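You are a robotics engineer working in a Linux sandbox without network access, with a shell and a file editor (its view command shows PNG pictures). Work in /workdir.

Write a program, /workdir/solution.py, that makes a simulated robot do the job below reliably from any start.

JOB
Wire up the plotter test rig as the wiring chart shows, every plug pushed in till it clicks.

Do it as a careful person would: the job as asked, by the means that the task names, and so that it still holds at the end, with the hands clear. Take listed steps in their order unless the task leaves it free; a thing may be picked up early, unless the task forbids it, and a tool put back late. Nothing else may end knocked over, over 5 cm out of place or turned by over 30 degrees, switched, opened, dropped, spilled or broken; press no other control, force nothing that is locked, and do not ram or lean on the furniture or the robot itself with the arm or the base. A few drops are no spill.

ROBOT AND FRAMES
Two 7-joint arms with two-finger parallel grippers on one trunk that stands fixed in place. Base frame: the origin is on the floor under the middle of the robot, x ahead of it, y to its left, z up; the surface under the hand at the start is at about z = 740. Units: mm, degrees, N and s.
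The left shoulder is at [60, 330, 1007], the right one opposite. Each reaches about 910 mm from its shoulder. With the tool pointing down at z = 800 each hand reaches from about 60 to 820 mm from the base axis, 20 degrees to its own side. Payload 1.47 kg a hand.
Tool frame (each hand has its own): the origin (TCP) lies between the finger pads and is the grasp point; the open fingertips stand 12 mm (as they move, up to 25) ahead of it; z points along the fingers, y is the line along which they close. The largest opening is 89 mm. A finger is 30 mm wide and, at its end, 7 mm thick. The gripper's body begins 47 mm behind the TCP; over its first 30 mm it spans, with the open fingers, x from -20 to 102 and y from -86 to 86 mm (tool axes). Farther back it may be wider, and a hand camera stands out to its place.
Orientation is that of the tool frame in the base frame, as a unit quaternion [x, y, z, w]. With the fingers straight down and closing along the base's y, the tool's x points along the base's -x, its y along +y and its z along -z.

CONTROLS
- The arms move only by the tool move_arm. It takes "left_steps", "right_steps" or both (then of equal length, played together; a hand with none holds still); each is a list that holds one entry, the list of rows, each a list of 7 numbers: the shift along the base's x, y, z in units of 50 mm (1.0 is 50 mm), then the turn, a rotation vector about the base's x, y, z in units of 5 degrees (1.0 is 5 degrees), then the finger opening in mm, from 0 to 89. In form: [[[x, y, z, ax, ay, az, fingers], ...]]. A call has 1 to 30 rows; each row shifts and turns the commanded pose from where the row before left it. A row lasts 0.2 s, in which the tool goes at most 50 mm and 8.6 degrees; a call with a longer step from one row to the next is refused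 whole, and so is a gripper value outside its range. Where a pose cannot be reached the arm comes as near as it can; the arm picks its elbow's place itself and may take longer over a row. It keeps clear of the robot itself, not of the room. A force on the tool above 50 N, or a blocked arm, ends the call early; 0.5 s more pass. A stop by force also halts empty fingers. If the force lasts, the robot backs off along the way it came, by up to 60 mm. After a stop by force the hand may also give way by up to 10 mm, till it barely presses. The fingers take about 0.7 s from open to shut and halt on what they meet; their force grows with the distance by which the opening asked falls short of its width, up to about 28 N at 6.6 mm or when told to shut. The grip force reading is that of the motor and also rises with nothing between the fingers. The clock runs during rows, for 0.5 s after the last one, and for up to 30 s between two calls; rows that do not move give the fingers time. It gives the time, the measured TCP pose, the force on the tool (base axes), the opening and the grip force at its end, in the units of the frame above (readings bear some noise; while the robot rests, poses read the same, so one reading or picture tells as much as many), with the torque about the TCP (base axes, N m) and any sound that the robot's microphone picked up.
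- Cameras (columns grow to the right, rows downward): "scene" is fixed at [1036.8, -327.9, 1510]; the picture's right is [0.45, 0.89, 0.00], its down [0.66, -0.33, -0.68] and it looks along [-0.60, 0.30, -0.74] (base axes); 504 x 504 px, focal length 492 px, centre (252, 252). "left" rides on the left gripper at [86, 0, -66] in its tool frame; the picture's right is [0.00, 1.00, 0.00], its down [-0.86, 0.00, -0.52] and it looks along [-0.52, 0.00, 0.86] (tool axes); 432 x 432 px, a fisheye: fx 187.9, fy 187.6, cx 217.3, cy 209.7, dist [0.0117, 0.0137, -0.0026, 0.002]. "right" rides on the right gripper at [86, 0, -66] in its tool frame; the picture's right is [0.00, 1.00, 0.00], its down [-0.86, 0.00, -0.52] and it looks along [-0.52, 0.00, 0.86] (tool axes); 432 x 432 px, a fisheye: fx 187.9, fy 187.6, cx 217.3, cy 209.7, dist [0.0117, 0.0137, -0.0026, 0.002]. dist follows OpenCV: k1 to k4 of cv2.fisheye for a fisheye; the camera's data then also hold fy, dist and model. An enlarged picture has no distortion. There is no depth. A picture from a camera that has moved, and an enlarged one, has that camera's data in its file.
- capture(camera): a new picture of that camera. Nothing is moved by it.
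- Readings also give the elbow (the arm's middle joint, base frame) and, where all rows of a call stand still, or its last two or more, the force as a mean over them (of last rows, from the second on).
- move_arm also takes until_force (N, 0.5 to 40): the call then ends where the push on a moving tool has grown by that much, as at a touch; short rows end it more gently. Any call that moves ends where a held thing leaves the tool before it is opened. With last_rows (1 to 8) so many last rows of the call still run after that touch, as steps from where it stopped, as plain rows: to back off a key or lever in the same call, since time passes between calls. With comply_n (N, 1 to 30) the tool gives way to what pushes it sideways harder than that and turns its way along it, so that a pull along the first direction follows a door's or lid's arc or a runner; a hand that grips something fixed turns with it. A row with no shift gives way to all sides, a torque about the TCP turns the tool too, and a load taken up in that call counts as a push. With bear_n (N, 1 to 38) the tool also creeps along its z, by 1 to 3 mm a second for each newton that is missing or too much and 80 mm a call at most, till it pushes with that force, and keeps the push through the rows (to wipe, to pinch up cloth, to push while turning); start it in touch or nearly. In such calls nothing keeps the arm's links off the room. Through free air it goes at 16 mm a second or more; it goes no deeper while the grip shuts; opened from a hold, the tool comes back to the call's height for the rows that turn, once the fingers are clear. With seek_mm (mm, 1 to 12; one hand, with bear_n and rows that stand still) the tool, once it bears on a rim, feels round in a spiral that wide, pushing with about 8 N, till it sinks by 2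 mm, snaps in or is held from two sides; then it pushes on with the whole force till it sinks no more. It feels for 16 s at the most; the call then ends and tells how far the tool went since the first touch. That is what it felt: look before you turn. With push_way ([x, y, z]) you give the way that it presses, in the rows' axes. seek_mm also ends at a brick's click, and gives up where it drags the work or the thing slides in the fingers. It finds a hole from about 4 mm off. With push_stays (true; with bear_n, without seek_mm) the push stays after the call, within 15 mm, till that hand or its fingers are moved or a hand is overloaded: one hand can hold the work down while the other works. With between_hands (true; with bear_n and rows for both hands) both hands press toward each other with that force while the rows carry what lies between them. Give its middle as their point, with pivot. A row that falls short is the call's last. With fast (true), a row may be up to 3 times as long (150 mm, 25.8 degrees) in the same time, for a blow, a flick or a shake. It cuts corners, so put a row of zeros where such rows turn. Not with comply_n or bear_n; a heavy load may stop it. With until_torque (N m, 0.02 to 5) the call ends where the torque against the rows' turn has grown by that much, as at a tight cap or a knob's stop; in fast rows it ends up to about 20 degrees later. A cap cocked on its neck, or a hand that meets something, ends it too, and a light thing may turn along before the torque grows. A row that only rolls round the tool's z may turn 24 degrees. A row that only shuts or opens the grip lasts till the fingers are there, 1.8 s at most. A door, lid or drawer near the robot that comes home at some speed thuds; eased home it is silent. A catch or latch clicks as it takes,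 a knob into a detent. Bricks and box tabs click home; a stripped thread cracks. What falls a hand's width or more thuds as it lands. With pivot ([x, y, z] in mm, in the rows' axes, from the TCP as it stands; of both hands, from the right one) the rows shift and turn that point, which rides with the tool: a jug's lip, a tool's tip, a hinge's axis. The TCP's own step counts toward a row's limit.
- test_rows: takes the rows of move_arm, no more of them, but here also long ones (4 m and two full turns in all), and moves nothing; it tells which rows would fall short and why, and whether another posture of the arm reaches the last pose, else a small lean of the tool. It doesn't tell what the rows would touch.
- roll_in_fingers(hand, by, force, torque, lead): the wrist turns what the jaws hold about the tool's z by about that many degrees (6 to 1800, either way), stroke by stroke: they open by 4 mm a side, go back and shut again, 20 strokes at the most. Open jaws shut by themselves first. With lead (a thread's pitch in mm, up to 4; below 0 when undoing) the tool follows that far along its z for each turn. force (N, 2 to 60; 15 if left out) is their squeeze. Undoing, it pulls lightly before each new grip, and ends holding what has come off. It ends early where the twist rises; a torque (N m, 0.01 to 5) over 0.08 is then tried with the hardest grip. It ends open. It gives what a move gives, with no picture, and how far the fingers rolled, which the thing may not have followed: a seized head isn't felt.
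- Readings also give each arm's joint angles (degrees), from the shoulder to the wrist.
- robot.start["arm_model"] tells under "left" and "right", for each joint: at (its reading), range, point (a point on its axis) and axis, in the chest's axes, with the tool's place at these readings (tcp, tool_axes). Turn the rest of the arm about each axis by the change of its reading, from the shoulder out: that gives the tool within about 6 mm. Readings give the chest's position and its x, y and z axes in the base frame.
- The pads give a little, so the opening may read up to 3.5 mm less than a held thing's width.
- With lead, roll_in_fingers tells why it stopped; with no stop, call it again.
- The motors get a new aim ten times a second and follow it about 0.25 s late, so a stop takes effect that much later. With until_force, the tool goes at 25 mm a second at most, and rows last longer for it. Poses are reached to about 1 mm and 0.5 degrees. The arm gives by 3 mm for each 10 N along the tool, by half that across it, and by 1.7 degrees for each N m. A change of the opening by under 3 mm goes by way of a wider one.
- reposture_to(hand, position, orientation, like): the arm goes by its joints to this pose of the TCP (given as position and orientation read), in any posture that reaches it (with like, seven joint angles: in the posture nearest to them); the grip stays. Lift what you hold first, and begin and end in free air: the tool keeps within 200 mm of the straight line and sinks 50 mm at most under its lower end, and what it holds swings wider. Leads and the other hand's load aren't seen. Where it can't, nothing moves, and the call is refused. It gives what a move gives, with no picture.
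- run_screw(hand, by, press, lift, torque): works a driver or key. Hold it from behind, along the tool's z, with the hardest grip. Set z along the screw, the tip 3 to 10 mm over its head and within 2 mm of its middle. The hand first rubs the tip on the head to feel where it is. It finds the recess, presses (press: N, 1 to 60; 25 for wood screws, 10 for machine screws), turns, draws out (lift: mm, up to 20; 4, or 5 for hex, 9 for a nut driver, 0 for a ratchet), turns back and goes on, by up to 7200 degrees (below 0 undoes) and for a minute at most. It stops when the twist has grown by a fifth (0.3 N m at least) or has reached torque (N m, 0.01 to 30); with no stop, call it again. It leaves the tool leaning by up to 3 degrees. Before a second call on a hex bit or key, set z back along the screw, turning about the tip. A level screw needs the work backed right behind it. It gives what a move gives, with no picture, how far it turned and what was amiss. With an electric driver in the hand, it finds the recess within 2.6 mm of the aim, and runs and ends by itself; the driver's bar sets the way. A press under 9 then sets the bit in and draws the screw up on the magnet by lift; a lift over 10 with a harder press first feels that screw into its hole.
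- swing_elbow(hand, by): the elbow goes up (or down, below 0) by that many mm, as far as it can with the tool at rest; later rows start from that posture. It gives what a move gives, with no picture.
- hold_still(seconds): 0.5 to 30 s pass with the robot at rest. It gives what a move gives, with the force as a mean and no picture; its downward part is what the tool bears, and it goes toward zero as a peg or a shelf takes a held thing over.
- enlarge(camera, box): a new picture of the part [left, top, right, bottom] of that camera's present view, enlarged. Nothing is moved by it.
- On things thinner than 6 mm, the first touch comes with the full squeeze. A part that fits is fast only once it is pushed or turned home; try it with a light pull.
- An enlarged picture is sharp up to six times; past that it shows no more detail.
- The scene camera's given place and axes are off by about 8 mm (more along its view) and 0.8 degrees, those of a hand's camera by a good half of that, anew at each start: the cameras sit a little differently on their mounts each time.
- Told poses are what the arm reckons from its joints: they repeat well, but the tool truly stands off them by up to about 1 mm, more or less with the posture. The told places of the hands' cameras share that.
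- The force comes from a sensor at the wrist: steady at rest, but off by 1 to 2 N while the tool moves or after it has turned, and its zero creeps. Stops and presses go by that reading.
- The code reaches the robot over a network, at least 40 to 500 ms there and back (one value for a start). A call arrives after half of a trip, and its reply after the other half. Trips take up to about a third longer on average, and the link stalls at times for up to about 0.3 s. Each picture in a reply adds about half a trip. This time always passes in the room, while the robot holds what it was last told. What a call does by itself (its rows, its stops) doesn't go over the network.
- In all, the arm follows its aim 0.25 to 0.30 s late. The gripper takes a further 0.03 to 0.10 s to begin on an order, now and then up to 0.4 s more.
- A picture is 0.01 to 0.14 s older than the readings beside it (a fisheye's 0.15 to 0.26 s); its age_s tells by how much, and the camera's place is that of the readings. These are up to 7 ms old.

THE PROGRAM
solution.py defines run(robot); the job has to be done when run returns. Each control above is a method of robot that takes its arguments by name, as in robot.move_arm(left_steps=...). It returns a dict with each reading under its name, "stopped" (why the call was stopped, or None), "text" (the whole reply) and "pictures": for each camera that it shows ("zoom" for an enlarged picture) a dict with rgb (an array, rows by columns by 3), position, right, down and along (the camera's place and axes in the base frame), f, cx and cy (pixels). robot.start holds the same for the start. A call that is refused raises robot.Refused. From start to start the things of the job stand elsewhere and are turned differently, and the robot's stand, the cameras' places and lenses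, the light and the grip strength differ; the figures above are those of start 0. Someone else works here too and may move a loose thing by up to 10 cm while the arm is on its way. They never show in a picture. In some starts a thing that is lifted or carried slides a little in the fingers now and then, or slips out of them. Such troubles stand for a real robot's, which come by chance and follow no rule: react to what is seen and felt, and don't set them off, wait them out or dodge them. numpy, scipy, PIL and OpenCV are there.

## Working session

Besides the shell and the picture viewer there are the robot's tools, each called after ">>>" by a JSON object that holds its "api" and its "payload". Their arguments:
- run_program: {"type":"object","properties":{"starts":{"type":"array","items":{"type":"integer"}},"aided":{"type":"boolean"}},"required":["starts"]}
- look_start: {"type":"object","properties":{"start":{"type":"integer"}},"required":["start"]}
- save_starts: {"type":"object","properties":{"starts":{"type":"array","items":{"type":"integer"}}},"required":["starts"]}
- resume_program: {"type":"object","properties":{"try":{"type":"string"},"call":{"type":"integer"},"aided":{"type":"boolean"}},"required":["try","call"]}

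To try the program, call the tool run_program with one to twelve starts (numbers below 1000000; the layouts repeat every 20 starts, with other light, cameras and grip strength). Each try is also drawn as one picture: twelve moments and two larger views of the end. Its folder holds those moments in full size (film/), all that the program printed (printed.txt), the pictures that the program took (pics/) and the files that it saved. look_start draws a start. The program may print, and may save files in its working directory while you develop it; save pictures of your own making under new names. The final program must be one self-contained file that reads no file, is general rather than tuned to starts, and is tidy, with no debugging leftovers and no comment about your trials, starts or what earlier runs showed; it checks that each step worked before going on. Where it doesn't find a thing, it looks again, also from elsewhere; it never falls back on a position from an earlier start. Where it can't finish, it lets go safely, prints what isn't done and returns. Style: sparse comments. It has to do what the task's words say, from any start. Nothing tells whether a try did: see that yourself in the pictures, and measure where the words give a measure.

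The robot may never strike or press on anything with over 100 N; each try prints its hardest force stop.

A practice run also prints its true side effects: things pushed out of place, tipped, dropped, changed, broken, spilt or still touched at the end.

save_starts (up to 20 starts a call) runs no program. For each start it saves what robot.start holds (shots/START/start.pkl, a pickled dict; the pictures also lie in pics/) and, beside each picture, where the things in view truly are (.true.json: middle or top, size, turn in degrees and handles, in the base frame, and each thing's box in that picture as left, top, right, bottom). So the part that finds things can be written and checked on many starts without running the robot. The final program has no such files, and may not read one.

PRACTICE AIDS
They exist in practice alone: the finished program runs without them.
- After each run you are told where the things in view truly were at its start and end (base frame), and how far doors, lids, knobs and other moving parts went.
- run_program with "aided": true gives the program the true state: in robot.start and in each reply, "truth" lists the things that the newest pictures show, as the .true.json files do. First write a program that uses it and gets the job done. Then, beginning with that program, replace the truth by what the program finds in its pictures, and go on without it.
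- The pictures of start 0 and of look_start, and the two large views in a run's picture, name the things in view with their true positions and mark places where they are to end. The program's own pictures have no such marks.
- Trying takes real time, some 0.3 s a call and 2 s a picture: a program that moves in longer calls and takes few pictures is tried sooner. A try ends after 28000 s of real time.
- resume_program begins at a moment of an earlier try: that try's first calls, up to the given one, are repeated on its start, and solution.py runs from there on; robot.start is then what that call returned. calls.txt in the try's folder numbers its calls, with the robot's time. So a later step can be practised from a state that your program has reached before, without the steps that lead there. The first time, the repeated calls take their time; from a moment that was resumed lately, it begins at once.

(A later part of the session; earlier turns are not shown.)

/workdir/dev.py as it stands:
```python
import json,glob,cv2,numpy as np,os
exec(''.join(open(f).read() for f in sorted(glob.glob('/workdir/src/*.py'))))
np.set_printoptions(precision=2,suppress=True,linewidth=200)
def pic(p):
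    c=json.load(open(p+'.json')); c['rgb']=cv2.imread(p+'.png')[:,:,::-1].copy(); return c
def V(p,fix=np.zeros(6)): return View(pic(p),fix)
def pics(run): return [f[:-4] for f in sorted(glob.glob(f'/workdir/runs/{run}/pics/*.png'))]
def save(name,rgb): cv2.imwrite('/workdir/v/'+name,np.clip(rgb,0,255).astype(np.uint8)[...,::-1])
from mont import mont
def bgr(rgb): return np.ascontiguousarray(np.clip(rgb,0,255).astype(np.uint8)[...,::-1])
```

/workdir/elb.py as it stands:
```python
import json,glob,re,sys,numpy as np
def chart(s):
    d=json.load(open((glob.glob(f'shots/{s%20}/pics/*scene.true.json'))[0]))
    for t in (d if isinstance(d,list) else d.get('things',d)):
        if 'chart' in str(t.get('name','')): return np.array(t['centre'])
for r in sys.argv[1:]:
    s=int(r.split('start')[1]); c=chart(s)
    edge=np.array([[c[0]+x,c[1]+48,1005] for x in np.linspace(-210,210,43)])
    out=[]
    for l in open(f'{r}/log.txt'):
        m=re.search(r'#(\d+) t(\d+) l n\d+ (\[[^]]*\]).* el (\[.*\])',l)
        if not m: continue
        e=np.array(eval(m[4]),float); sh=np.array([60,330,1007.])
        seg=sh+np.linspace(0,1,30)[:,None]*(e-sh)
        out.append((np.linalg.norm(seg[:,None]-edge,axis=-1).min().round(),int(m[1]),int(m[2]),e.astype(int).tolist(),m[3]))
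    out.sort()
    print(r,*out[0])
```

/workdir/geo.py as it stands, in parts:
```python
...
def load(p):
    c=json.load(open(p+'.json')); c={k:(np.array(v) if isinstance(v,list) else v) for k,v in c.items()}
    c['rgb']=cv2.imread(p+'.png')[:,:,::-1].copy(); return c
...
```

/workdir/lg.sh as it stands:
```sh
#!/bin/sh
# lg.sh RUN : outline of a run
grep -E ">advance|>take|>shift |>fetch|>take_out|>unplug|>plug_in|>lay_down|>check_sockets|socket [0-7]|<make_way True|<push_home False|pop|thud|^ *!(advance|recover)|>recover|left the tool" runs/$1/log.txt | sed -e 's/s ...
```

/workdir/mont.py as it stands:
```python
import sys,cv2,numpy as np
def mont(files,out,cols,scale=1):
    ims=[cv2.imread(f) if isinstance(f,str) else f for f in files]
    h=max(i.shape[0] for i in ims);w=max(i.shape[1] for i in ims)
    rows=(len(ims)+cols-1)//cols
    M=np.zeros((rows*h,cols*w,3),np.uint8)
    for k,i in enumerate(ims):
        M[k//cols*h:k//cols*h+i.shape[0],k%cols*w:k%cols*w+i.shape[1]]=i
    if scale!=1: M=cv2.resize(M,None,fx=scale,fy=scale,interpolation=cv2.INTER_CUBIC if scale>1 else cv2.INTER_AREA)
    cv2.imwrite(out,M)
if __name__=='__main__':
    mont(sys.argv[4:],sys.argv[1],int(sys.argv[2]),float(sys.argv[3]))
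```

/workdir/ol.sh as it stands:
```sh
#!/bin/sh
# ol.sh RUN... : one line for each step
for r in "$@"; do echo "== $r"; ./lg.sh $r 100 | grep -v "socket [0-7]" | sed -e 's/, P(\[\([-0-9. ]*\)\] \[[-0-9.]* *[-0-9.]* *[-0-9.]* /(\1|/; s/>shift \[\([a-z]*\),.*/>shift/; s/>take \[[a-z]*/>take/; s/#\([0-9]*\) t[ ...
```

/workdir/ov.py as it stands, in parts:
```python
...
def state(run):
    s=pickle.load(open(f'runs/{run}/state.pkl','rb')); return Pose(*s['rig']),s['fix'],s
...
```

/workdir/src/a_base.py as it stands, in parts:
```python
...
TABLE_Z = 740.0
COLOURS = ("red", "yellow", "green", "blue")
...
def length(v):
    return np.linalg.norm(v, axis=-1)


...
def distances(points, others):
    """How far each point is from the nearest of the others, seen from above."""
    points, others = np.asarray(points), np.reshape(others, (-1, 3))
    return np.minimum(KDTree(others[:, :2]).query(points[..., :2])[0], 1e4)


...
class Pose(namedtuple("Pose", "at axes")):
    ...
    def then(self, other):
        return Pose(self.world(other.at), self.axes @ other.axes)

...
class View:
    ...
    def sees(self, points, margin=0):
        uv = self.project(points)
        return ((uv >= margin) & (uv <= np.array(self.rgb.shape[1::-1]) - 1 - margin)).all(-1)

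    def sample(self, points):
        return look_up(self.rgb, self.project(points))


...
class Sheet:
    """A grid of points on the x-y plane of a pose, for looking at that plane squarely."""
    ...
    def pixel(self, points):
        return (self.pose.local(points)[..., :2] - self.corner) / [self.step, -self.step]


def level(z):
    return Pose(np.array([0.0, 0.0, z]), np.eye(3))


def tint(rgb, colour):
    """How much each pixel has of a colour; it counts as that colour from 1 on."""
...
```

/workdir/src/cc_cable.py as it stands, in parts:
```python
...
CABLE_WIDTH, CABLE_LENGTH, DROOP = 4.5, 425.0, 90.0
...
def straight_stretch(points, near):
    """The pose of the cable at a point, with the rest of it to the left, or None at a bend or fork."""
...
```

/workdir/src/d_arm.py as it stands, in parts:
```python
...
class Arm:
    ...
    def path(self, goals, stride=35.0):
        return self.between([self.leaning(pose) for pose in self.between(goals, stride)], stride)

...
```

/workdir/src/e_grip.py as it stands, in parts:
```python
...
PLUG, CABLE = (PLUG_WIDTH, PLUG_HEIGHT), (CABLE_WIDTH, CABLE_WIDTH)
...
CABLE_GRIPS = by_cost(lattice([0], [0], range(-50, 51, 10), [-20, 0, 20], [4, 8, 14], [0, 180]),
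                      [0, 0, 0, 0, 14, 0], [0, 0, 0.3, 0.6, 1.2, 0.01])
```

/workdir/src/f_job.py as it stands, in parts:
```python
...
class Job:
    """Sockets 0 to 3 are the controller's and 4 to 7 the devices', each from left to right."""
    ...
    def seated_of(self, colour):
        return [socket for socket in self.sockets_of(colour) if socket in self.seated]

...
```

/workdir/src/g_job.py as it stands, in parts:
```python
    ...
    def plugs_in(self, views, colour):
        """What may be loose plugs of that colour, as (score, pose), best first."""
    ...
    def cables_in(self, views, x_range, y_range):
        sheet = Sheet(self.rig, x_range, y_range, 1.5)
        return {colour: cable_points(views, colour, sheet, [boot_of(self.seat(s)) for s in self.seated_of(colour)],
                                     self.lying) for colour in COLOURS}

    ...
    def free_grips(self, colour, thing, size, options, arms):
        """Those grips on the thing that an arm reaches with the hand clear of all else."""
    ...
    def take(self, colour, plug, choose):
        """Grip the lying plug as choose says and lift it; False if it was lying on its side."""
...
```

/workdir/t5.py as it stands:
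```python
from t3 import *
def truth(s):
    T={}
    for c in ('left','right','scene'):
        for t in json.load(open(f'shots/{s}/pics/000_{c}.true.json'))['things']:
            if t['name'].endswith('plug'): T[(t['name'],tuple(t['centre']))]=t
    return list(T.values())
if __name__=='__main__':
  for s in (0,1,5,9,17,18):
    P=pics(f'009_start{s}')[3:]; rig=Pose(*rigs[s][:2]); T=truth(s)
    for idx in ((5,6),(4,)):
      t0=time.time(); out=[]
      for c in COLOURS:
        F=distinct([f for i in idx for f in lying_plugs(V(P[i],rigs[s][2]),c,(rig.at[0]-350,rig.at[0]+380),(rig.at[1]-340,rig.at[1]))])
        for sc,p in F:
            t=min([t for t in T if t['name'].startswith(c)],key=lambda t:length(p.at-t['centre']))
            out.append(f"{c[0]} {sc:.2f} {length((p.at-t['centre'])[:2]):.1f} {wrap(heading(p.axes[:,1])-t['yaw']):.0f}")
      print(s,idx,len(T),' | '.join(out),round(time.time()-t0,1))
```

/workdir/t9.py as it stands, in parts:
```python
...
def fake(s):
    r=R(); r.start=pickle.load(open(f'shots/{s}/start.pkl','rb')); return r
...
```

>>> {"api": "run_program", "payload": {"starts": [21,35,12,13,14,16]}}

```text
start 21: the program ran to its end; ended at 698 s after 409 calls; force stops 0; side effects: none; picture: runs/019_start21/film.png
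truly, at the start (base frame, mm): yellow lead middle [554.0, -69.0, 743.0]; yellow plug middle [552.0, 61.0, 746.0], turned -13.0 degrees; yellow plug middle [616.0, 46.0, 746.0], turned -13.0 degrees; blue lead middle [292.0, -105.0, 744.0]; blue plug middle [262.0, 21.0, 746.0], turned -1.0 degrees; blue plug middle [327.0, 20.0, 746.0], turned -2.0 degrees; red lead middle [748.0, -53.0, 743.0]; red plug middle [671.0, 51.0, 746.0], turned 22.0 degrees; red plug middle [732.0, 76.0, 746.0], turned 22.0 degrees; green lead middle [369.0, -87.0, 743.0]; green plug middle [393.0, 40.0, 746.0], turned -26.0 degrees; green plug middle [453.0, 12.0, 746.0], turned -26.0 degrees; wiring chart middle [475.0, 295.0, 873.0], turned -1.0 degrees
truly, at the end (base frame, mm): yellow lead middle [449.0, -22.0, 759.0]; yellow plug middle [400.0, 101.0, 778.0], turned 0.0 degrees; yellow plug middle [485.0, 101.0, 778.0], turned 0.0 degrees; blue lead middle [652.0, -9.0, 757.0]; blue plug middle [525.0, 101.0, 779.0], turned 1.0 degrees; blue plug middle [780.0, 101.0, 778.0], turned -1.0 degrees; red lead middle [440.0, -9.0, 758.0]; red plug middle [310.0, 101.0, 779.0], turned 1.0 degrees; red plug middle [565.0, 101.0, 778.0], turned -1.0 degrees; green lead middle [648.0, -22.0, 759.0]; green plug middle [605.0, 101.0, 778.0], turned 0.0 degrees; green plug middle [690.0, 101.0, 779.0], turned -1.0 degrees; wiring chart middle [475.0, 295.0, 873.0], turned -1.0 degrees
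seated [0, 1, 2, 3, 4, 5, 6, 7] t 698

start 35: the program ran to its end; ended at 669 s after 394 calls; force stops 0; side effects: none; picture: runs/019_start35/film.png
truly, at the start (base frame, mm): yellow lead middle [603.0, -88.0, 743.0]; yellow plug middle [585.0, 40.0, 746.0], turned -7.0 degrees; yellow plug middle [651.0, 32.0, 746.0], turned -7.0 degrees; blue lead middle [367.0, -185.0, 742.0]; blue plug middle [318.0, -65.0, 746.0], turned 7.0 degrees; blue plug middle [384.0, -57.0, 746.0], turned 7.0 degrees; red lead middle [704.0, -164.0, 743.0]; red plug middle [700.0, -35.0, 746.0], turned -13.0 degrees; red plug middle [764.0, -49.0, 746.0], turned -13.0 degrees; green lead middle [393.0, -66.0, 744.0]; green plug middle [363.0, 59.0, 746.0], turned 1.0 degrees; green plug middle [429.0, 60.0, 746.0], turned 0.0 degrees; wiring chart middle [468.0, 301.0, 873.0], turned 1.0 degrees; contour slice middle [987.0, -119.0, 745.0], turned 0.0 degrees
truly, at the end (base frame, mm): yellow lead middle [447.0, -22.0, 760.0]; yellow plug middle [400.0, 101.0, 779.0], turned 0.0 degrees; yellow plug middle [485.0, 101.0, 779.0], turned 0.0 degrees; blue lead middle [652.0, -9.0, 757.0]; blue plug middle [525.0, 101.0, 778.0], turned 1.0 degrees; blue plug middle [779.0, 101.0, 778.0], turned -2.0 degrees; red lead middle [438.0, -9.0, 758.0]; red plug middle [310.0, 101.0, 778.0], turned 1.0 degrees; red plug middle [565.0, 101.0, 778.0], turned -1.0 degrees; green lead middle [649.0, -22.0, 759.0]; green plug middle [605.0, 101.0, 778.0], turned 0.0 degrees; green plug middle [690.0, 101.0, 778.0], turned 0.0 degrees; wiring chart middle [468.0, 301.0, 873.0], turned 1.0 degrees
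Trying again: the plug has slid too far in the fingers.
seated [0, 1, 2, 3, 4, 5, 6, 7] t 669

start 12: the program ran to its end; ended at 793 s after 549 calls; force stops 0; side effects: none; picture: runs/019_start12/film.png
truly, at the start (base frame, mm): yellow lead middle [730.0, -47.0, 743.0]; yellow plug middle [672.0, 56.0, 746.0], turned 30.0 degrees; yellow plug middle [729.0, 89.0, 746.0], turned 30.0 degrees; blue lead middle [386.0, -67.0, 743.0]; blue plug middle [380.0, 62.0, 746.0], turned -12.0 degrees; blue plug middle [445.0, 49.0, 746.0], turned -12.0 degrees; red lead middle [809.0, -136.0, 743.0]; red plug middle [784.0, -9.0, 746.0], turned -3.0 degrees; red plug middle [850.0, -13.0, 746.0], turned -3.0 degrees; green lead middle [538.0, -125.0, 743.0]; green plug middle [510.0, 1.0, 746.0], turned -2.0 degrees; green plug middle [576.0, -1.0, 746.0], turned -2.0 degrees; wiring chart middle [566.0, 287.0, 873.0], turned 0.0 degrees
truly, at the end (base frame, mm): yellow lead middle [469.0, -19.0, 760.0]; yellow plug middle [450.0, 101.0, 779.0], turned 0.0 degrees; yellow plug middle [535.0, 101.0, 779.0], turned 0.0 degrees; blue lead middle [701.0, -9.0, 758.0]; blue plug middle [575.0, 101.0, 778.0], turned 1.0 degrees; blue plug middle [829.0, 101.0, 778.0], turned -3.0 degrees; red lead middle [487.0, -10.0, 758.0]; red plug middle [360.0, 101.0, 779.0], turned 1.0 degrees; red plug middle [614.0, 100.0, 778.0], turned -3.0 degrees; green lead middle [697.0, -22.0, 758.0]; green plug middle [655.0, 101.0, 778.0], turned 0.0 degrees; green plug middle [739.0, 101.0, 778.0], turned -2.0 degrees; wiring chart middle [566.0, 287.0, 873.0], turned 0.0 degrees
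Trying again: the blue plug is not seen between the fingers.
Trying again: the plug has slid too far in the fingers.
Trying again: the plug has slid too far in the fingers.
Trying again: the yellow lead cannot be gripped where it lies.
Trying again: the yellow lead cannot be gripped where it lies.
Trying again: the yellow lead cannot be gripped where it lies.
Trying again: the yellow lead cannot be gripped where it lies.
seated [0, 1, 2, 3, 4, 5, 6, 7] t 793

start 13: the program ran to its end; ended at 535 s after 381 calls; force stops 0; side effects: none; picture: runs/019_start13/film.png
truly, at the start (base frame, mm): yellow lead middle [672.0, -90.0, 743.0]; yellow plug middle [626.0, 31.0, 746.0], turned 6.0 degrees; yellow plug middle [692.0, 38.0, 746.0], turned 6.0 degrees; blue lead middle [421.0, -82.0, 743.0]; blue plug middle [391.0, 43.0, 746.0], turned -1.0 degrees; blue plug middle [457.0, 42.0, 746.0], turned -1.0 degrees; red lead middle [846.0, -99.0, 743.0]; red plug middle [794.0, 19.0, 746.0], turned 9.0 degrees; red plug middle [859.0, 30.0, 746.0], turned 9.0 degrees; green lead middle [555.0, -129.0, 743.0]; green plug middle [486.0, -19.0, 746.0], turned 17.0 degrees; green plug middle [549.0, 0.0, 746.0], turned 17.0 degrees; wiring chart middle [595.0, 292.0, 873.0], turned 0.0 degrees
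truly, at the end (base frame, mm): yellow lead middle [497.0, -22.0, 760.0]; yellow plug middle [450.0, 101.0, 779.0], turned 0.0 degrees; yellow plug middle [535.0, 101.0, 779.0], turned -1.0 degrees; blue lead middle [702.0, -9.0, 758.0]; blue plug middle [575.0, 101.0, 778.0], turned 1.0 degrees; blue plug middle [829.0, 101.0, 778.0], turned -2.0 degrees; red lead middle [487.0, -9.0, 759.0]; red plug middle [360.0, 101.0, 779.0], turned 1.0 degrees; red plug middle [614.0, 101.0, 778.0], turned -2.0 degrees; green lead middle [695.0, -22.0, 759.0]; green plug middle [655.0, 101.0, 778.0], turned -1.0 degrees; green plug middle [739.0, 101.0, 778.0], turned -2.0 degrees; wiring chart middle [595.0, 292.0, 873.0], turned 0.0 degrees
seated [0, 1, 2, 3, 4, 5, 6, 7] t 535

start 14: the program ran to its end; ended at 757 s after 437 calls; force stops 0; side effects: none; picture: runs/019_start14/film.png
truly, at the start (base frame, mm): yellow lead middle [578.0, -155.0, 744.0]; yellow plug middle [557.0, -23.0, 747.0], turned -4.0 degrees; yellow plug middle [632.0, -39.0, 747.0], turned -8.0 degrees; blue lead middle [389.0, -93.0, 744.0]; blue plug middle [308.0, 13.0, 747.0], turned 27.0 degrees; blue plug middle [369.0, 30.0, 747.0], turned 24.0 degrees; red lead middle [605.0, -70.0, 743.0]; red plug middle [627.0, 57.0, 746.0], turned -22.0 degrees; red plug middle [688.0, 31.0, 746.0], turned -23.0 degrees; green lead middle [402.0, -46.0, 744.0]; green plug middle [429.0, 80.0, 746.0], turned -26.0 degrees; green plug middle [489.0, 51.0, 746.0], turned -27.0 degrees; wiring chart middle [546.0, 291.0, 873.0], turned 0.0 degrees
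truly, at the end (base frame, mm): yellow lead middle [449.0, -22.0, 760.0]; yellow plug middle [400.0, 101.0, 779.0], turned 0.0 degrees; yellow plug middle [485.0, 101.0, 779.0], turned 0.0 degrees; blue lead middle [654.0, -9.0, 757.0]; blue plug middle [526.0, 101.0, 778.0], turned 1.0 degrees; blue plug middle [780.0, 101.0, 778.0], turned 0.0 degrees; red lead middle [439.0, -9.0, 758.0]; red plug middle [311.0, 101.0, 778.0], turned 2.0 degrees; red plug middle [565.0, 101.0, 778.0], turned -1.0 degrees; green lead middle [649.0, -21.0, 760.0]; green plug middle [605.0, 101.0, 779.0], turned 0.0 degrees; green plug middle [690.0, 101.0, 779.0], turned 0.0 degrees; wiring chart middle [546.0, 291.0, 873.0], turned 0.0 degrees
Trying again: the green plug cannot be gripped where it lies.
Trying again: the fingers closed to 0 mm, not 4.
seated [0, 1, 2, 3, 4, 5, 6, 7] t 757

start 16: the program ran to its end; ended at 611 s after 403 calls; force stops 0; side effects: none; picture: runs/019_start16/film.png
truly, at the start (base frame, mm): yellow lead middle [658.0, -76.0, 743.0]; yellow plug middle [644.0, 53.0, 746.0], turned -9.0 degrees; yellow plug middle [709.0, 43.0, 746.0], turned -9.0 degrees; blue lead middle [351.0, -79.0, 743.0]; blue plug middle [341.0, 50.0, 746.0], turned -10.0 degrees; blue plug middle [406.0, 39.0, 746.0], turned -10.0 degrees; red lead middle [832.0, -143.0, 743.0]; red plug middle [783.0, -23.0, 746.0], turned 8.0 degrees; red plug middle [848.0, -15.0, 746.0], turned 8.0 degrees; green lead middle [561.0, -139.0, 743.0]; green plug middle [513.0, -19.0, 746.0], turned 7.0 degrees; green plug middle [578.0, -11.0, 746.0], turned 7.0 degrees; wiring chart middle [604.0, 291.0, 873.0], turned -1.0 degrees
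truly, at the end (base frame, mm): yellow lead middle [497.0, -22.0, 760.0]; yellow plug middle [450.0, 101.0, 779.0], turned 0.0 degrees; yellow plug middle [535.0, 101.0, 778.0], turned -1.0 degrees; blue lead middle [701.0, -9.0, 757.0]; blue plug middle [575.0, 101.0, 778.0], turned 1.0 degrees; blue plug middle [829.0, 101.0, 778.0], turned -2.0 degrees; red lead middle [488.0, -9.0, 759.0]; red plug middle [360.0, 101.0, 778.0], turned 0.0 degrees; red plug middle [615.0, 101.0, 778.0], turned -1.0 degrees; green lead middle [696.0, -22.0, 758.0]; green plug middle [655.0, 101.0, 778.0], turned -1.0 degrees; green plug middle [740.0, 101.0, 778.0], turned 1.0 degrees; wiring chart middle [604.0, 291.0, 873.0], turned -1.0 degrees
seated [0, 1, 2, 3, 4, 5, 6, 7] t 611
```

```bash
cd /workdir && cat > olc.sh <<'E'
#!/bin/sh
./ol.sh "$@" | sed -e 's/take([^)]*)/take/g; s/ plug_in / in/g; s/ unplug [^;]*; pop#[0-9]* / un/g; s/ recover//; s/!advance//' | tr '\n' ' ' | sed 's/==/\n==/g; s/>adv//g'; echo
E
chmod +x olc.sh; python3 elb.py runs/019_start*; ./olc.sh 019_start21 019_start35 019_start12 019_start13 019_start14 019_start16; grep -B1 swing runs/019_start21/log.txt | cut -c1-150 | head -24; A=1 N=28 S=2.0 python3 ov.py 019_start12
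```

```text
runs/019_start12 123.0 214 291 [333, 232, 1074] [822.1, 75.7, 788.7]
runs/019_start13 172.0 75 95 [317, 201, 1083] [820.3, 74.0, 792.4]
runs/019_start14 148.0 119 210 [315, 237, 1129] [771.2, 58.3, 790.2]
runs/019_start16 168.0 70 92 [321, 202, 1071] [823.0, 57.0, 790.7]
runs/019_start21 106.0 156 262 [322, 251, 1123] [690.0, 73.6, 799.1]
runs/019_start35 111.0 178 296 [319, 232, 1116] [689.8, 57.3, 800.6]

== 019_start21  ance [blue] fetch  [blue] take in[1] un in[7]  [blue] take in[1]  [green] take in[6]  [green] take in[3]  [red] fetch  [red] fetch  [red] take in[2]  [red] take in[4]  [yellow] fetch  [yellow] take in[0]  [yellow] take in[5] check_sockets;  
== 019_start35  ance [blue] fetch  [blue] take in[1] un in[7]  [blue] take in[1];  the plug has slid too far in the fingers lay_down  [blue] take in[1]  [green] take in[6]  [green] take in[3]  [red] fetch  [red] take in[2]  [red] take in[4]  [yellow] fetch  [yellow] take in[0]  [yellow] take in[5] check_sockets;  
== 019_start12  ance [blue] take in[1] un in[7];  the blue plug is not seen between the fingers lay_down  [blue] take in[1] un in[7];  the plug has slid too far in the fingers lay_down  [blue] take in[1] un in[7];  the plug has slid too far in the fingers lay_down  [blue] take in[1] un in[7]  [blue] take in[1]  [green] fetch  [green] take in[3] un in[6]  [green] take in[3]  [red] fetch  [red] take in[2]  [red] take in[4]  [yellow] fetch shift [yellow];  the yellow lead cannot be gripped where it lies  [yellow] fetch shift [yellow];  the yellow lead cannot be gripped where it lies  [yellow] fetch shift [yellow];  the yellow lead cannot be gripped where it lies  [yellow] fetch shift [yellow];  the yellow lead cannot be gripped where it lies  [yellow] fetch  [yellow] take in[0]  [yellow] take in[5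] check_sockets;  
== 019_start13  ance [blue] take in[1] un in[7]  [blue] take in[1]  [green] fetch  [green] take in[3] un in[6]  [green] take in[3]  [red] fetch  [red] take in[2]  [red] take in[4]  [yellow] fetch  [yellow] take in[0]  [yellow] take in[5] check_sockets;  
== 019_start14  ance [blue] fetch  [blue] fetch  [blue] take in[1] un in[7]  [blue] take in[1]  [green] take;  the green plug cannot be gripped where it lies  [green] fetch  [green] take in[6]  [green] take in[3]  [red] fetch  [red] take in[2]  [red] take in[4]  [yellow] fetch;  the fingers closed to 0 mm, not 4  [yellow] fetch  [yellow] take in[0]  [yellow] take in[5] check_sockets;  
== 019_start16  ance [blue] take in[1] un in[7]  [blue] take in[1]  [green] fetch  [green] take in[3] un in[6]  [green] take in[3]  [red] fetch  [red] fetch  [red] take in[2]  [red] take in[4]  [yellow] fetch  [yellow] take in[0]  [yellow] take in[5] check_sockets;  
    >plug_in [7]
      #95 swing_elbow ([515.8, 57.7, 789.3], [197.8, 253.1, 1258.9], None, 20.5)
--
        >hover [blue, G(left [ 444.7 -173.6  770.2] [122.3   0.   -0. ] o28 h[-11.    0.   23.7] sp82)]
          #111 swing_elbow ([545.9, 83.1, 970.5], [166.0, 358.9, 1282.9], None, 88.8)
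--
    >plug_in [6]
      #151 swing_elbow ([457.1, 16.0, 790.3], [218.2, 258.0, 1249.0], None, 16.1)
--
          >hover [red, G(left [ 490.  -134.1  764.7] [-19.5   0.   -0. ] o32 h[-0.   0.  22.4] sp83)]
            #223 swing_elbow ([545.1, 83.5, 969.5], [167.2, 354.9, 1283.9], None, 88.8)
```

View /workdir/v/a.png

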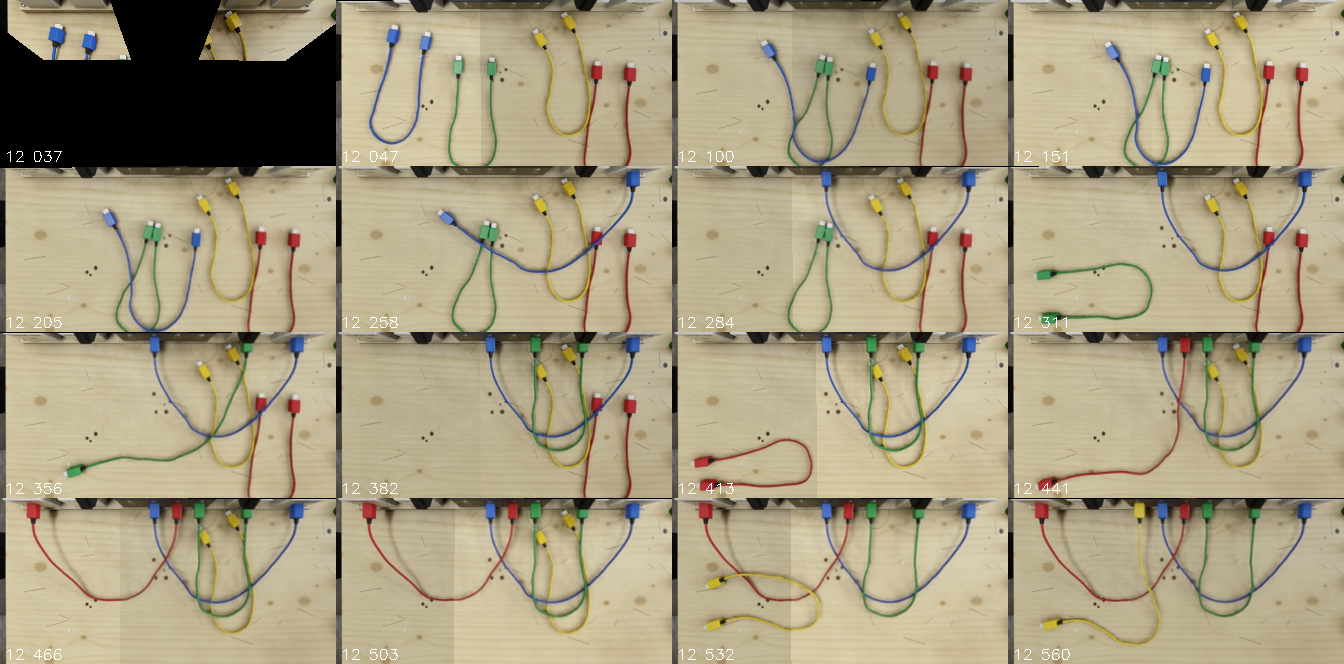

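```bash
cd /workdir && grep -n ">unplug \[1, 7\]" runs/019_start12/log.txt; for n in $(grep -n ">unplug \[1, 7\]" runs/019_start12/log.txt | cut -d: -f1); do sed -n "$((n)),$((n+22))p" runs/019_start12/log.txt | grep -v "enlarge\|>line_up\|>measure\|>plug_in" | cut -c1-200 | sed 's/^ *//; s/ el \[.*//' | head -16; echo; done
```

```text
88:    >unplug [1, 7]
175:    >unplug [1, 7]
265:    >unplug [1, 7]
366:    >unplug [1, 7]
>unplug [1, 7]
#63 t79 l n6 [530.3, 79.1, 838.1] F [0.4, -0.4, -0.4] g 30.8    
>close_on [blue, G(left [565.6  87.4 790.5] [-0.  8. 37.] o31 h[-10.   0.  16.] sp254)]
#64 t80 l n3 [553.5, 84.8, 806.7] F [0.3, 0.0, -0.1] g 30.8    
#65 t82 l n5 [565.4, 87.1, 791.3] F [0.4, 0.0, 0.8] g 30.8 ['until_force']   
#66 t83 l n1 [565.5, 86.9, 790.3] F [0.2, 0.2, 0.1] g 20.4    
#67 t86 l n8 [565.7, 56.4, 790.7] F [0.2, 0.6, 0.1] g 20.4   pop 
#68 t90 l n17 [820.0, 56.4, 790.4] F [0.3, 0.3, 0.0] g 16.0    
#69 t91 l n1 [821.0, 57.0, 790.6] F [0.0, 0.1, -0.3] g 16.0    
#70 t92 l n1 [820.8, 56.8, 790.4] F [0.0, -0.2, -0.1] g 16.0    
fits 0.53 0.49 0.57 0.18 0.12 0.50 0.46 0.57 0.20 0.27 0.57 0.52 0.53 0.31 0.17 0.40 0.54 0.23 0.17 0.14 0.57 0.42 0.58 0.27 0.16 0.18 0.37 0.24 0.14 0.18
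!measure_hold the blue plug is not seen between the fingers
!line_up the blue plug is not seen between the fingers
!plug_in the blue plug is not seen between the fingers
!advance the blue plug is not seen between the fingers
>recover []

>unplug [1, 7]
#105 t142 l n6 [528.8, 78.5, 837.6] F [-0.2, -0.5, 0.0] g 30.8    
>close_on [blue, G(left [565.6  87.4 790.5] [-0.  8. 37.] o31 h[-10.   0.  16.] sp254)]
#106 t143 l n3 [554.6, 85.3, 805.9] F [0.2, -0.7, -0.1] g 30.8    
#107 t144 l n1 [552.9, 84.3, 806.3] F [0.2, -0.1, -0.1] g 30.8    
#108 t145 l n1 [553.9, 84.7, 806.2] F [0.0, -0.4, -0.2] g 30.8    
#109 t147 l n4 [565.3, 87.6, 790.4] F [0.0, 0.1, 0.6] g 30.8 ['until_force']   
#110 t148 l n1 [565.3, 87.5, 790.5] F [0.1, -0.1, 0.6] g 20.4    
#111 t150 l n8 [566.1, 56.3, 790.7] F [0.3, 0.1, 0.1] g 19.2   pop 
#112 t154 l n17 [820.7, 56.0, 790.5] F [0.2, 0.0, 0.1] g 19.2    
#113 t155 l n1 [819.9, 56.9, 790.3] F [0.2, 0.1, 0.1] g 19.2    
#114 t156 l n1 [820.0, 56.8, 790.3] F [0.2, 0.2, 0.1] g 19.2    
fits 1.00
<measure_hold False
!line_up the plug has slid too far in the fingers
!plug_in the plug has slid too far in the fingers

>unplug [1, 7]
#150 t203 l n6 [530.3, 80.4, 837.4] F [0.1, -0.1, -0.2] g 30.8    
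>close_on [blue, G(left [565.6  87.4 790.5] [-0.  8. 37.] o31 h[-10.   0.  16.] sp254)]
#151 t204 l n3 [553.3, 84.3, 806.5] F [0.3, -0.1, 0.1] g 30.8    
#152 t206 l n5 [565.5, 87.3, 790.9] F [0.0, 0.3, 0.4] g 30.8 ['until_force']   
#153 t207 l n1 [565.3, 86.9, 791.0] F [-0.3, -0.4, 0.3] g 20.4    
#154 t210 l n8 [566.1, 55.1, 790.6] F [0.2, 0.3, -0.1] g 20.4   pop 
#155 t214 l n17 [820.2, 56.9, 790.4] F [0.0, 0.5, -0.3] g 20.4    
#156 t215 l n1 [820.6, 56.4, 790.5] F [0.0, 0.1, -0.6] g 20.4    
#157 t216 l n1 [820.9, 56.3, 790.5] F [0.1, 0.2, -0.4] g 20.4    
fits 0.94
<measure_hold True
<line_up P([829.4  99.5 779. ] [ 0.  0. -0.])
#159 t217 l n2 [820.6, 73.9, 790.4] F [-0.1, 0.0, 0.2] g 19.2    
#160 t219 l n4 [820.7, 54.1, 789.9] F [-0.1, 0.4, 0.2] g 19.2    
#161 t220 l n1 [820.4, 55.3, 790.5] F [0.0, -0.1, 0.0] g 19.2    

>unplug [1, 7]
#201 t273 l n6 [530.0, 78.9, 839.1] F [0.1, 0.1, -0.1] g 30.8    
>close_on [blue, G(left [565.6  87.4 790.5] [-0.  8. 37.] o31 h[-10.   0.  16.] sp254)]
#202 t274 l n3 [554.4, 84.9, 805.7] F [0.3, -0.3, -0.1] g 30.8    
#203 t275 l n1 [552.7, 84.9, 807.3] F [1.0, 0.0, -0.3] g 30.8    
#204 t276 l n1 [553.9, 84.4, 805.3] F [0.4, -0.3, -0.3] g 30.8    
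#205 t277 l n1 [553.5, 84.4, 807.3] F [0.2, -0.1, -0.2] g 30.8    
#206 t279 l n5 [565.2, 88.2, 789.8] F [0.0, 0.3, 0.2] g 30.8 ['until_force']   
#207 t280 l n1 [565.4, 87.2, 789.3] F [0.1, 0.1, 0.1] g 20.4    
#208 t282 l n8 [565.3, 56.6, 789.5] F [0.4, 0.2, 0.1] g 20.4   pop 
#209 t286 l n17 [820.8, 56.1, 790.7] F [-0.2, 0.3, -0.3] g 20.4    
#210 t287 l n1 [820.1, 57.5, 790.5] F [-0.1, 0.5, 0.0] g 20.4    
#211 t288 l n1 [820.2, 57.4, 790.8] F [-0.3, 0.3, -0.3] g 20.4    
fits 0.92
<measure_hold True
<line_up P([829.3  99.5 778.6] [ 0.  0. -0.])
```

```bash
cd /workdir && cat t9.py | head -70; cat dev.py | head -40
```

```text
from dev import *
from t5 import truth
import pickle
class R: pass
def fake(s):
    r=R(); r.start=pickle.load(open(f'shots/{s}/start.pkl','rb')); return r
RX={s:594 if s in (5,6,7,8,9,12,13,16,18) else 544 for s in range(20)}
RY={s:64 if s in (4,11,17) else 214 if s==9 else 114 for s in range(20)}
XS=np.array([-60,-20,20,60,-235,-145,145,235.])
def job(s):
    j=Job(fake(s)); j.rig=Pose(np.array([RX[s],RY[s],740.]),np.eye(3)); j.xs=XS; return j
if __name__=='__main__':
  for s in range(20):
    j=job(s); o=[]
    for c in ('blue','green','yellow','red'):
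        for t in sorted([t for t in truth(s) if t['name'].startswith(c)],key=lambda t:t['centre'][0]):
            p=Pose(np.array(t['centre'],float),turn([0,0,t['yaw']])); l=j.rig.local(p.at)
            sp=j.left.spare(table_grip(j.left,p,2,11,-5,0,0,3).tool)
            o.append(f"{c[0]}{l[0]:4.0f},{l[1]:4.0f}{'!' if sp<0 else ' '}")
    h=j.far_hold(7)
    print(f'{s:2d}',RX[s],' '.join(o),'roll',round(j.left.angles(tool_for(j.seat(7),h).axes)[2]),j.is_far(6), round(j.left.spare(tool_for(j.seat(6, STANDOFF), hold_of(11, 19, 5)))))
import json,glob,cv2,numpy as np,os
exec(''.join(open(f).read() for f in sorted(glob.glob('/workdir/src/*.py'))))
np.set_printoptions(precision=2,suppress=True,linewidth=200)
def pic(p):
    c=json.load(open(p+'.json')); c['rgb']=cv2.imread(p+'.png')[:,:,::-1].copy(); return c
def V(p,fix=np.zeros(6)): return View(pic(p),fix)
def pics(run): return [f[:-4] for f in sorted(glob.glob(f'/workdir/runs/{run}/pics/*.png'))]
def save(name,rgb): cv2.imwrite('/workdir/v/'+name,np.clip(rgb,0,255).astype(np.uint8)[...,::-1])
from mont import mont
def bgr(rgb): return np.ascontiguousarray(np.clip(rgb,0,255).astype(np.uint8)[...,::-1])
```

```bash
cd /workdir && cat ov.py; n=$(grep -n ">advance \[yellow\]" runs/019_start12/log.txt | head -1 | cut -d: -f1); sed -n "$n,$((n+32))p" runs/019_start12/log.txt | cut -c1-160; ls runs/019_start12/pics | grep png | sed -n '1,400p' | tr '\n' ' ' | grep -o "4[5-9][0-9]_[a-z]*\|5[0-3][0-9]_[a-z]*" | tr '\n' ' '
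```

```text
from dev import *
import sys,pickle
def state(run):
    s=pickle.load(open(f'runs/{run}/state.pkl','rb')); return Pose(*s['rig']),s['fix'],s
def overviews(run,step=1.7):
    rig,fix,_=state(run); out=[]; last=None
    P=[p for p in pics(run) if p.endswith('zoom')]; J=[json.load(open(p+'.json')) for p in P]
    wide=[i for i in range(len(P)-1) if J[i]['f']<400 and J[i+1]['f']<400 and J[i]['position']==J[i+1]['position'] or False]
    wide=[i for i in range(len(P)-1) if J[i]['f']<400 and J[i+1]['f']<400 and length(np.subtract(J[i]['position'],J[i+1]['position']))<2]
    sh=Sheet(rig.then(level(5)),(-330,340),(-310,20),step)
    for i in wide:
        rgb=np.zeros(sh.points.shape,np.float32)
        for k in (i,i+1):
            v=V(P[k],fix); ok=v.sees(sh.points); rgb[ok]=v.sample(sh.points)[ok]
        im=bgr(rgb)
        m=np.array([tint(rgb,c)>1.2 for c in COLOURS])[:,20:,20:-20]
        if last is not None and sum((a&~cv2.dilate(b.astype(np.uint8),disc(2)).astype(bool)).sum() for a,b in zip(m,last))<20: continue
        last=m
        cv2.putText(im,run[9:]+' '+P[i].split('/')[-1][:-5],(4,im.shape[0]-5),0,.5,(255,255,255),1); out.append(im)
    return out
if __name__=='__main__':
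    n=int(os.environ.get('N',16)); a=int(os.environ.get('A',0)); st=float(os.environ.get('S',1.7))
    mont([im for r in sys.argv[1:] for im in overviews(r,st)[a:a+n]],'v/a.png',4 if st>1.5 else 3 if st>1.1 else 2,1)
  >advance [yellow]
    >pick [yellow, 0]
      >find_plugs [yellow]
        >look_over [yellow, 0]
          #414 t617 l n9 [594.8, 83.0, 969.3] F [0.2, 0.0, 0.9] g 88.8     el [210, 359, 1262]
          #416 enlarge 
          #418 enlarge 
          >close_look [yellow, P([728.3  87.6 746.5] [ 0.   0.  29.8])]
            #420 enlarge 
            fits 0.89 0.86 0.89 0.86
          <close_look [P([728.3  87.9 747.3] [ 0.   0.  30.6]), V]
          >close_look [yellow, P([672.   54.9 746.5] [ 0.   0.  23.7])]
            #422 enlarge 
            fits 0.79 0.55 0.79 0.56
          <close_look [P([671.3  54.8 746.6] [ 0.   0.  30.4]), V]
      <find_plugs [P([728.3  87.9 747.3] [ 0.   0.  30.6]), P([671.3  54.8 746.6] [ 0.   0.  30.4])]
      >plugging_grip [yellow, P([728.3  87.9 747.3] [ 0.   0.  30.6]), 0]
      >plugging_grip [yellow, P([671.3  54.8 746.6] [ 0.   0.  30.4]), 0]
      >rearrange [yellow, True]
        >fetch [yellow]
        <fetch False
        >shift [yellow]
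          >shifting_grip [yellow, P([728.3  87.9 747.3] [ 0.   0.  30.6])]
          >shifting_grip [yellow, P([671.3  54.8 746.6] [ 0.   0.  30.4])]
        <shift False
      <rearrange False
      !pick the yellow lead cannot be gripped where it lies
    !advance the yellow lead cannot be gripped where it lies
  >recover []
  >advance [yellow]
    >pick [yellow, 0]
      >find_plugs [yellow]
        >look_over [yellow, 0]
450_zoom 458_zoom 466_zoom 468_zoom 470_zoom 472_zoom 475_zoom 477_zoom 479_zoom 481_zoom 484_zoom 486_zoom 488_zoom 490_zoom 493_zoom 495_zoom 497_zoom 500_zoom 503_zoom 505_zoom 507_zoom 509_zoom 513_zoom 532_zoom 534_zoom 536_zoom 538_zoom 
```

```bash
cd /workdir && cat > rep.py <<'E'
from dev import *
from ov import state
from t9 import fake
import sys
def replay(run,a,colour,seated):
    rig,fix,st=state(run); j=Job(fake(int(run.split('start')[1])%20)); j.rig,j.xs,j.wanted,j.seated=rig,st['xs'],st['wanted'],set(seated)
    views=[V(f'runs/{run}/pics/{k:03d}_zoom',fix) for k in (a,a+2)]
    for o in COLOURS:
        count=2-len(j.seated_of(o)); j.lying[o]=[p for s,p in (j.plugs_in(views,o) if count else [])[:count] if s>0.7]
    j.cables=j.cables_in(views,(-320,335),(-390,-9))
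    return j,views
def show(j,views,colour,xr,yr,step=0.5,marks=()):
    sh=Sheet(j.rig.then(level(3)),xr,yr,step); rgb=np.zeros(sh.points.shape,np.float32)
    for v in views: ok=v.sees(sh.points); rgb[ok]=v.sample(sh.points)[ok]
    a=bgr(rgb); b=a.copy()
    for c,col in (('red',(0,0,255)),('green',(0,120,0)),('blue',(255,0,0)),('yellow',(0,255,255))):
        for p,uv in zip(j.cables[c],sh.pixel(j.cables[c])): cv2.circle(b,tuple(map(int,uv)),1,col if p[2]<TABLE_Z+6 else tuple(x//2+60 for x in col),-1)
    for p,col in marks: cv2.circle(b,tuple(map(int,sh.pixel(p))),3,col,-1)
    return np.hstack([a,b])
def spots(j,colour):
    points=j.cables[colour]; ends=[p.at for p in j.lying[colour]]
    sp=points[(points[:,2]<TABLE_Z+6)&(distances(points,ends)>42)]; marks=[]
    for near in sp[np.argsort(np.abs(distances(sp,ends)-CABLE_LENGTH/2))][::8]:
        s=straight_stretch(points,near)
        if s is None: marks.append((near,(0,0,0))); continue
        g=next(j.free_grips(colour,s,CABLE,CABLE_GRIPS,[j.left,j.right]),None)
        marks.append((s.at,(255,0,255) if g is None else (255,255,255)))
    return marks
if __name__=='__main__':
    run,colour,seated=sys.argv[1],sys.argv[2],eval(sys.argv[3]); ims=[]
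    for a in sys.argv[6:]:
        j,views=replay(run,int(a),colour,seated); ims.append(show(j,views,colour,eval(sys.argv[4]),eval(sys.argv[5]),0.6,spots(j,colour)))
    cv2.imwrite('v/a.png',np.hstack(ims))
E
python3 rep.py 019_start12 yellow "[1,2,3,4,6,7]" "(20,220)" "(-290,0)" 466 503
```

```text
(no output)
```

View /workdir/v/a.png

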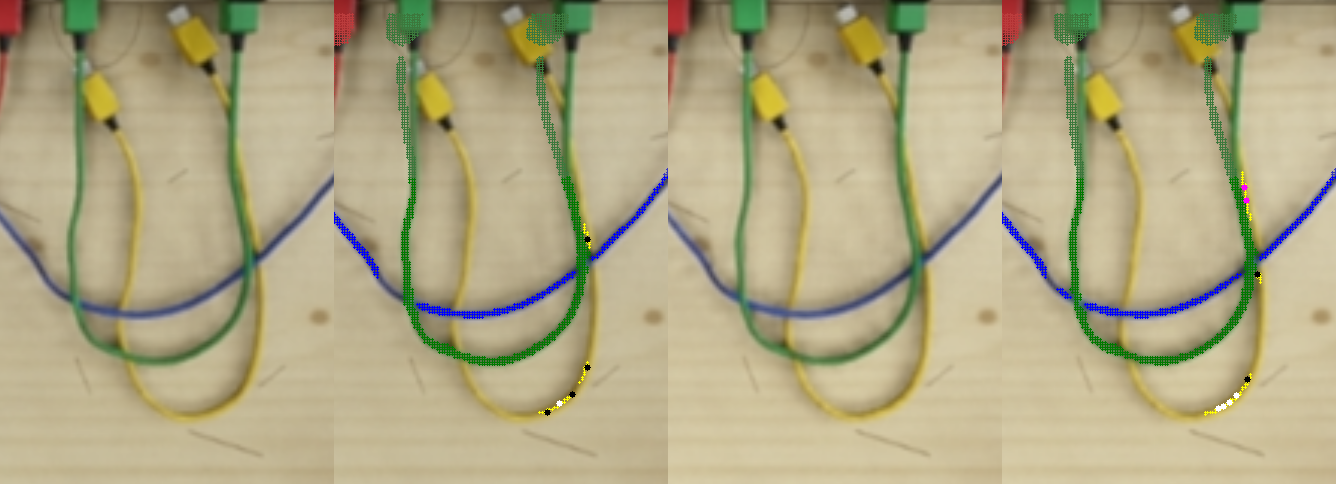

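```bash
cd /workdir && cat > t11.py <<'E'
from dev import *
from ov import state
import sys
def firsts(run,k=0):
    rig,fix,_=state(run)
    P=[p for p in pics(run) if p.endswith('zoom')]; J=[json.load(open(p+'.json')) for p in P]
    wide=[i for i in range(len(P)-1) if J[i]['f']<400 and J[i+1]['f']<400 and length(np.subtract(J[i]['position'],J[i+1]['position']))<2 and J[i]['along'][2]<-0.97]
    i=wide[k]; return rig,[V(P[i],fix),V(P[i+1],fix)]
def rect(rig,views,step=1.5):
    sh=Sheet(rig.then(level(2)),(-320,335),(-390,-9),step); rgb=np.zeros(sh.points.shape,np.float32)
    for v in views: ok=v.sees(sh.points); rgb[ok]=v.sample(sh.points)[ok]
    return rgb
RUNS=[r.split('/')[-1] for r in sorted(glob.glob('runs/01[6-9]_start*')+glob.glob('runs/02*_start*')) if os.path.exists(r+'/state.pkl') and not r.endswith('017_start4')]
if __name__=='__main__':
    ims=[]
    for run in RUNS:
        rgb=rect(*firsts(run)); t=tint(rgb,'yellow'); bg=cv2.medianBlur(np.clip(t*50+128,0,255).astype(np.uint8),21).astype(np.float32)/50-2.56
        d=t-bg
        print(run,'bg',np.percentile(bg[20:200,50:400],[5,50,95]),'n>1',(t[:230]>1).sum(),[int((d[:230]>x).sum()) for x in (.3,.4,.5,.7,1)])
        im=np.clip(np.dstack([d*200,d*200,(t>1)*255]),0,255).astype(np.uint8)
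        cv2.putText(im,run,(4,im.shape[0]-5),0,.5,(255,255,255),1); ims.append(im)
    mont(ims,'v/a.png',4,0.78)
E
python3 t11.py
```

```text
016_start18 bg [-0.8  -0.66 -0.5 ] n>1 756 [2419, 2000, 1796, 1585, 1269]
016_start5 bg [-0.84 -0.68 -0.54] n>1 597 [2759, 2294, 2022, 1729, 1374]
016_start9 bg [-0.64 -0.52 -0.38] n>1 715 [2758, 2212, 1959, 1669, 1313]
017_start2 bg [-0.62 -0.52 -0.42] n>1 1069 [2345, 1920, 1740, 1558, 1355]
017_start3 bg [-0.66 -0.56 -0.42] n>1 449 [2707, 2235, 1922, 1592, 1151]
017_start6 bg [-0.62 -0.5  -0.4 ] n>1 1040 [2581, 2025, 1828, 1605, 1353]
017_start7 bg [-0.66 -0.54 -0.42] n>1 452 [2567, 2162, 1914, 1545, 925]
017_start8 bg [-0.64 -0.54 -0.42] n>1 1085 [2648, 2117, 1935, 1683, 1355]
018_start0 bg [-0.4  -0.32 -0.24] n>1 1170 [2785, 2176, 1894, 1622, 1261]
018_start1 bg [-0.56 -0.46 -0.34] n>1 1063 [2565, 2043, 1815, 1573, 1283]
018_start10 bg [-0.54 -0.46 -0.36] n>1 1147 [2505, 2028, 1826, 1609, 1351]
018_start11 bg [-0.66 -0.56 -0.44] n>1 1185 [2553, 2123, 1937, 1730, 1492]
018_start15 bg [-0.86 -0.72 -0.58] n>1 982 [2600, 2170, 1905, 1663, 1413]
018_start4 bg [-0.78 -0.66 -0.54] n>1 1035 [2465, 2036, 1796, 1623, 1391]
019_start12 bg [-0.7  -0.6  -0.52] n>1 1009 [2451, 2054, 1897, 1683, 1394]
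019_start13 bg [-0.64 -0.52 -0.4 ] n>1 1150 [2733, 2185, 1889, 1639, 1384]
019_start14 bg [-0.42 -0.32 -0.2 ] n>1 1128 [2765, 2129, 1814, 1535, 1193]
019_start16 bg [-0.58 -0.42 -0.3 ] n>1 1209 [2729, 2154, 1882, 1617, 1375]
019_start21 bg [-0.38 -0.3  -0.2 ] n>1 1061 [2661, 2153, 1839, 1543, 1220]
019_start35 bg [-0.6  -0.42 -0.32] n>1 1235 [2801, 2252, 1938, 1649, 1422]
```

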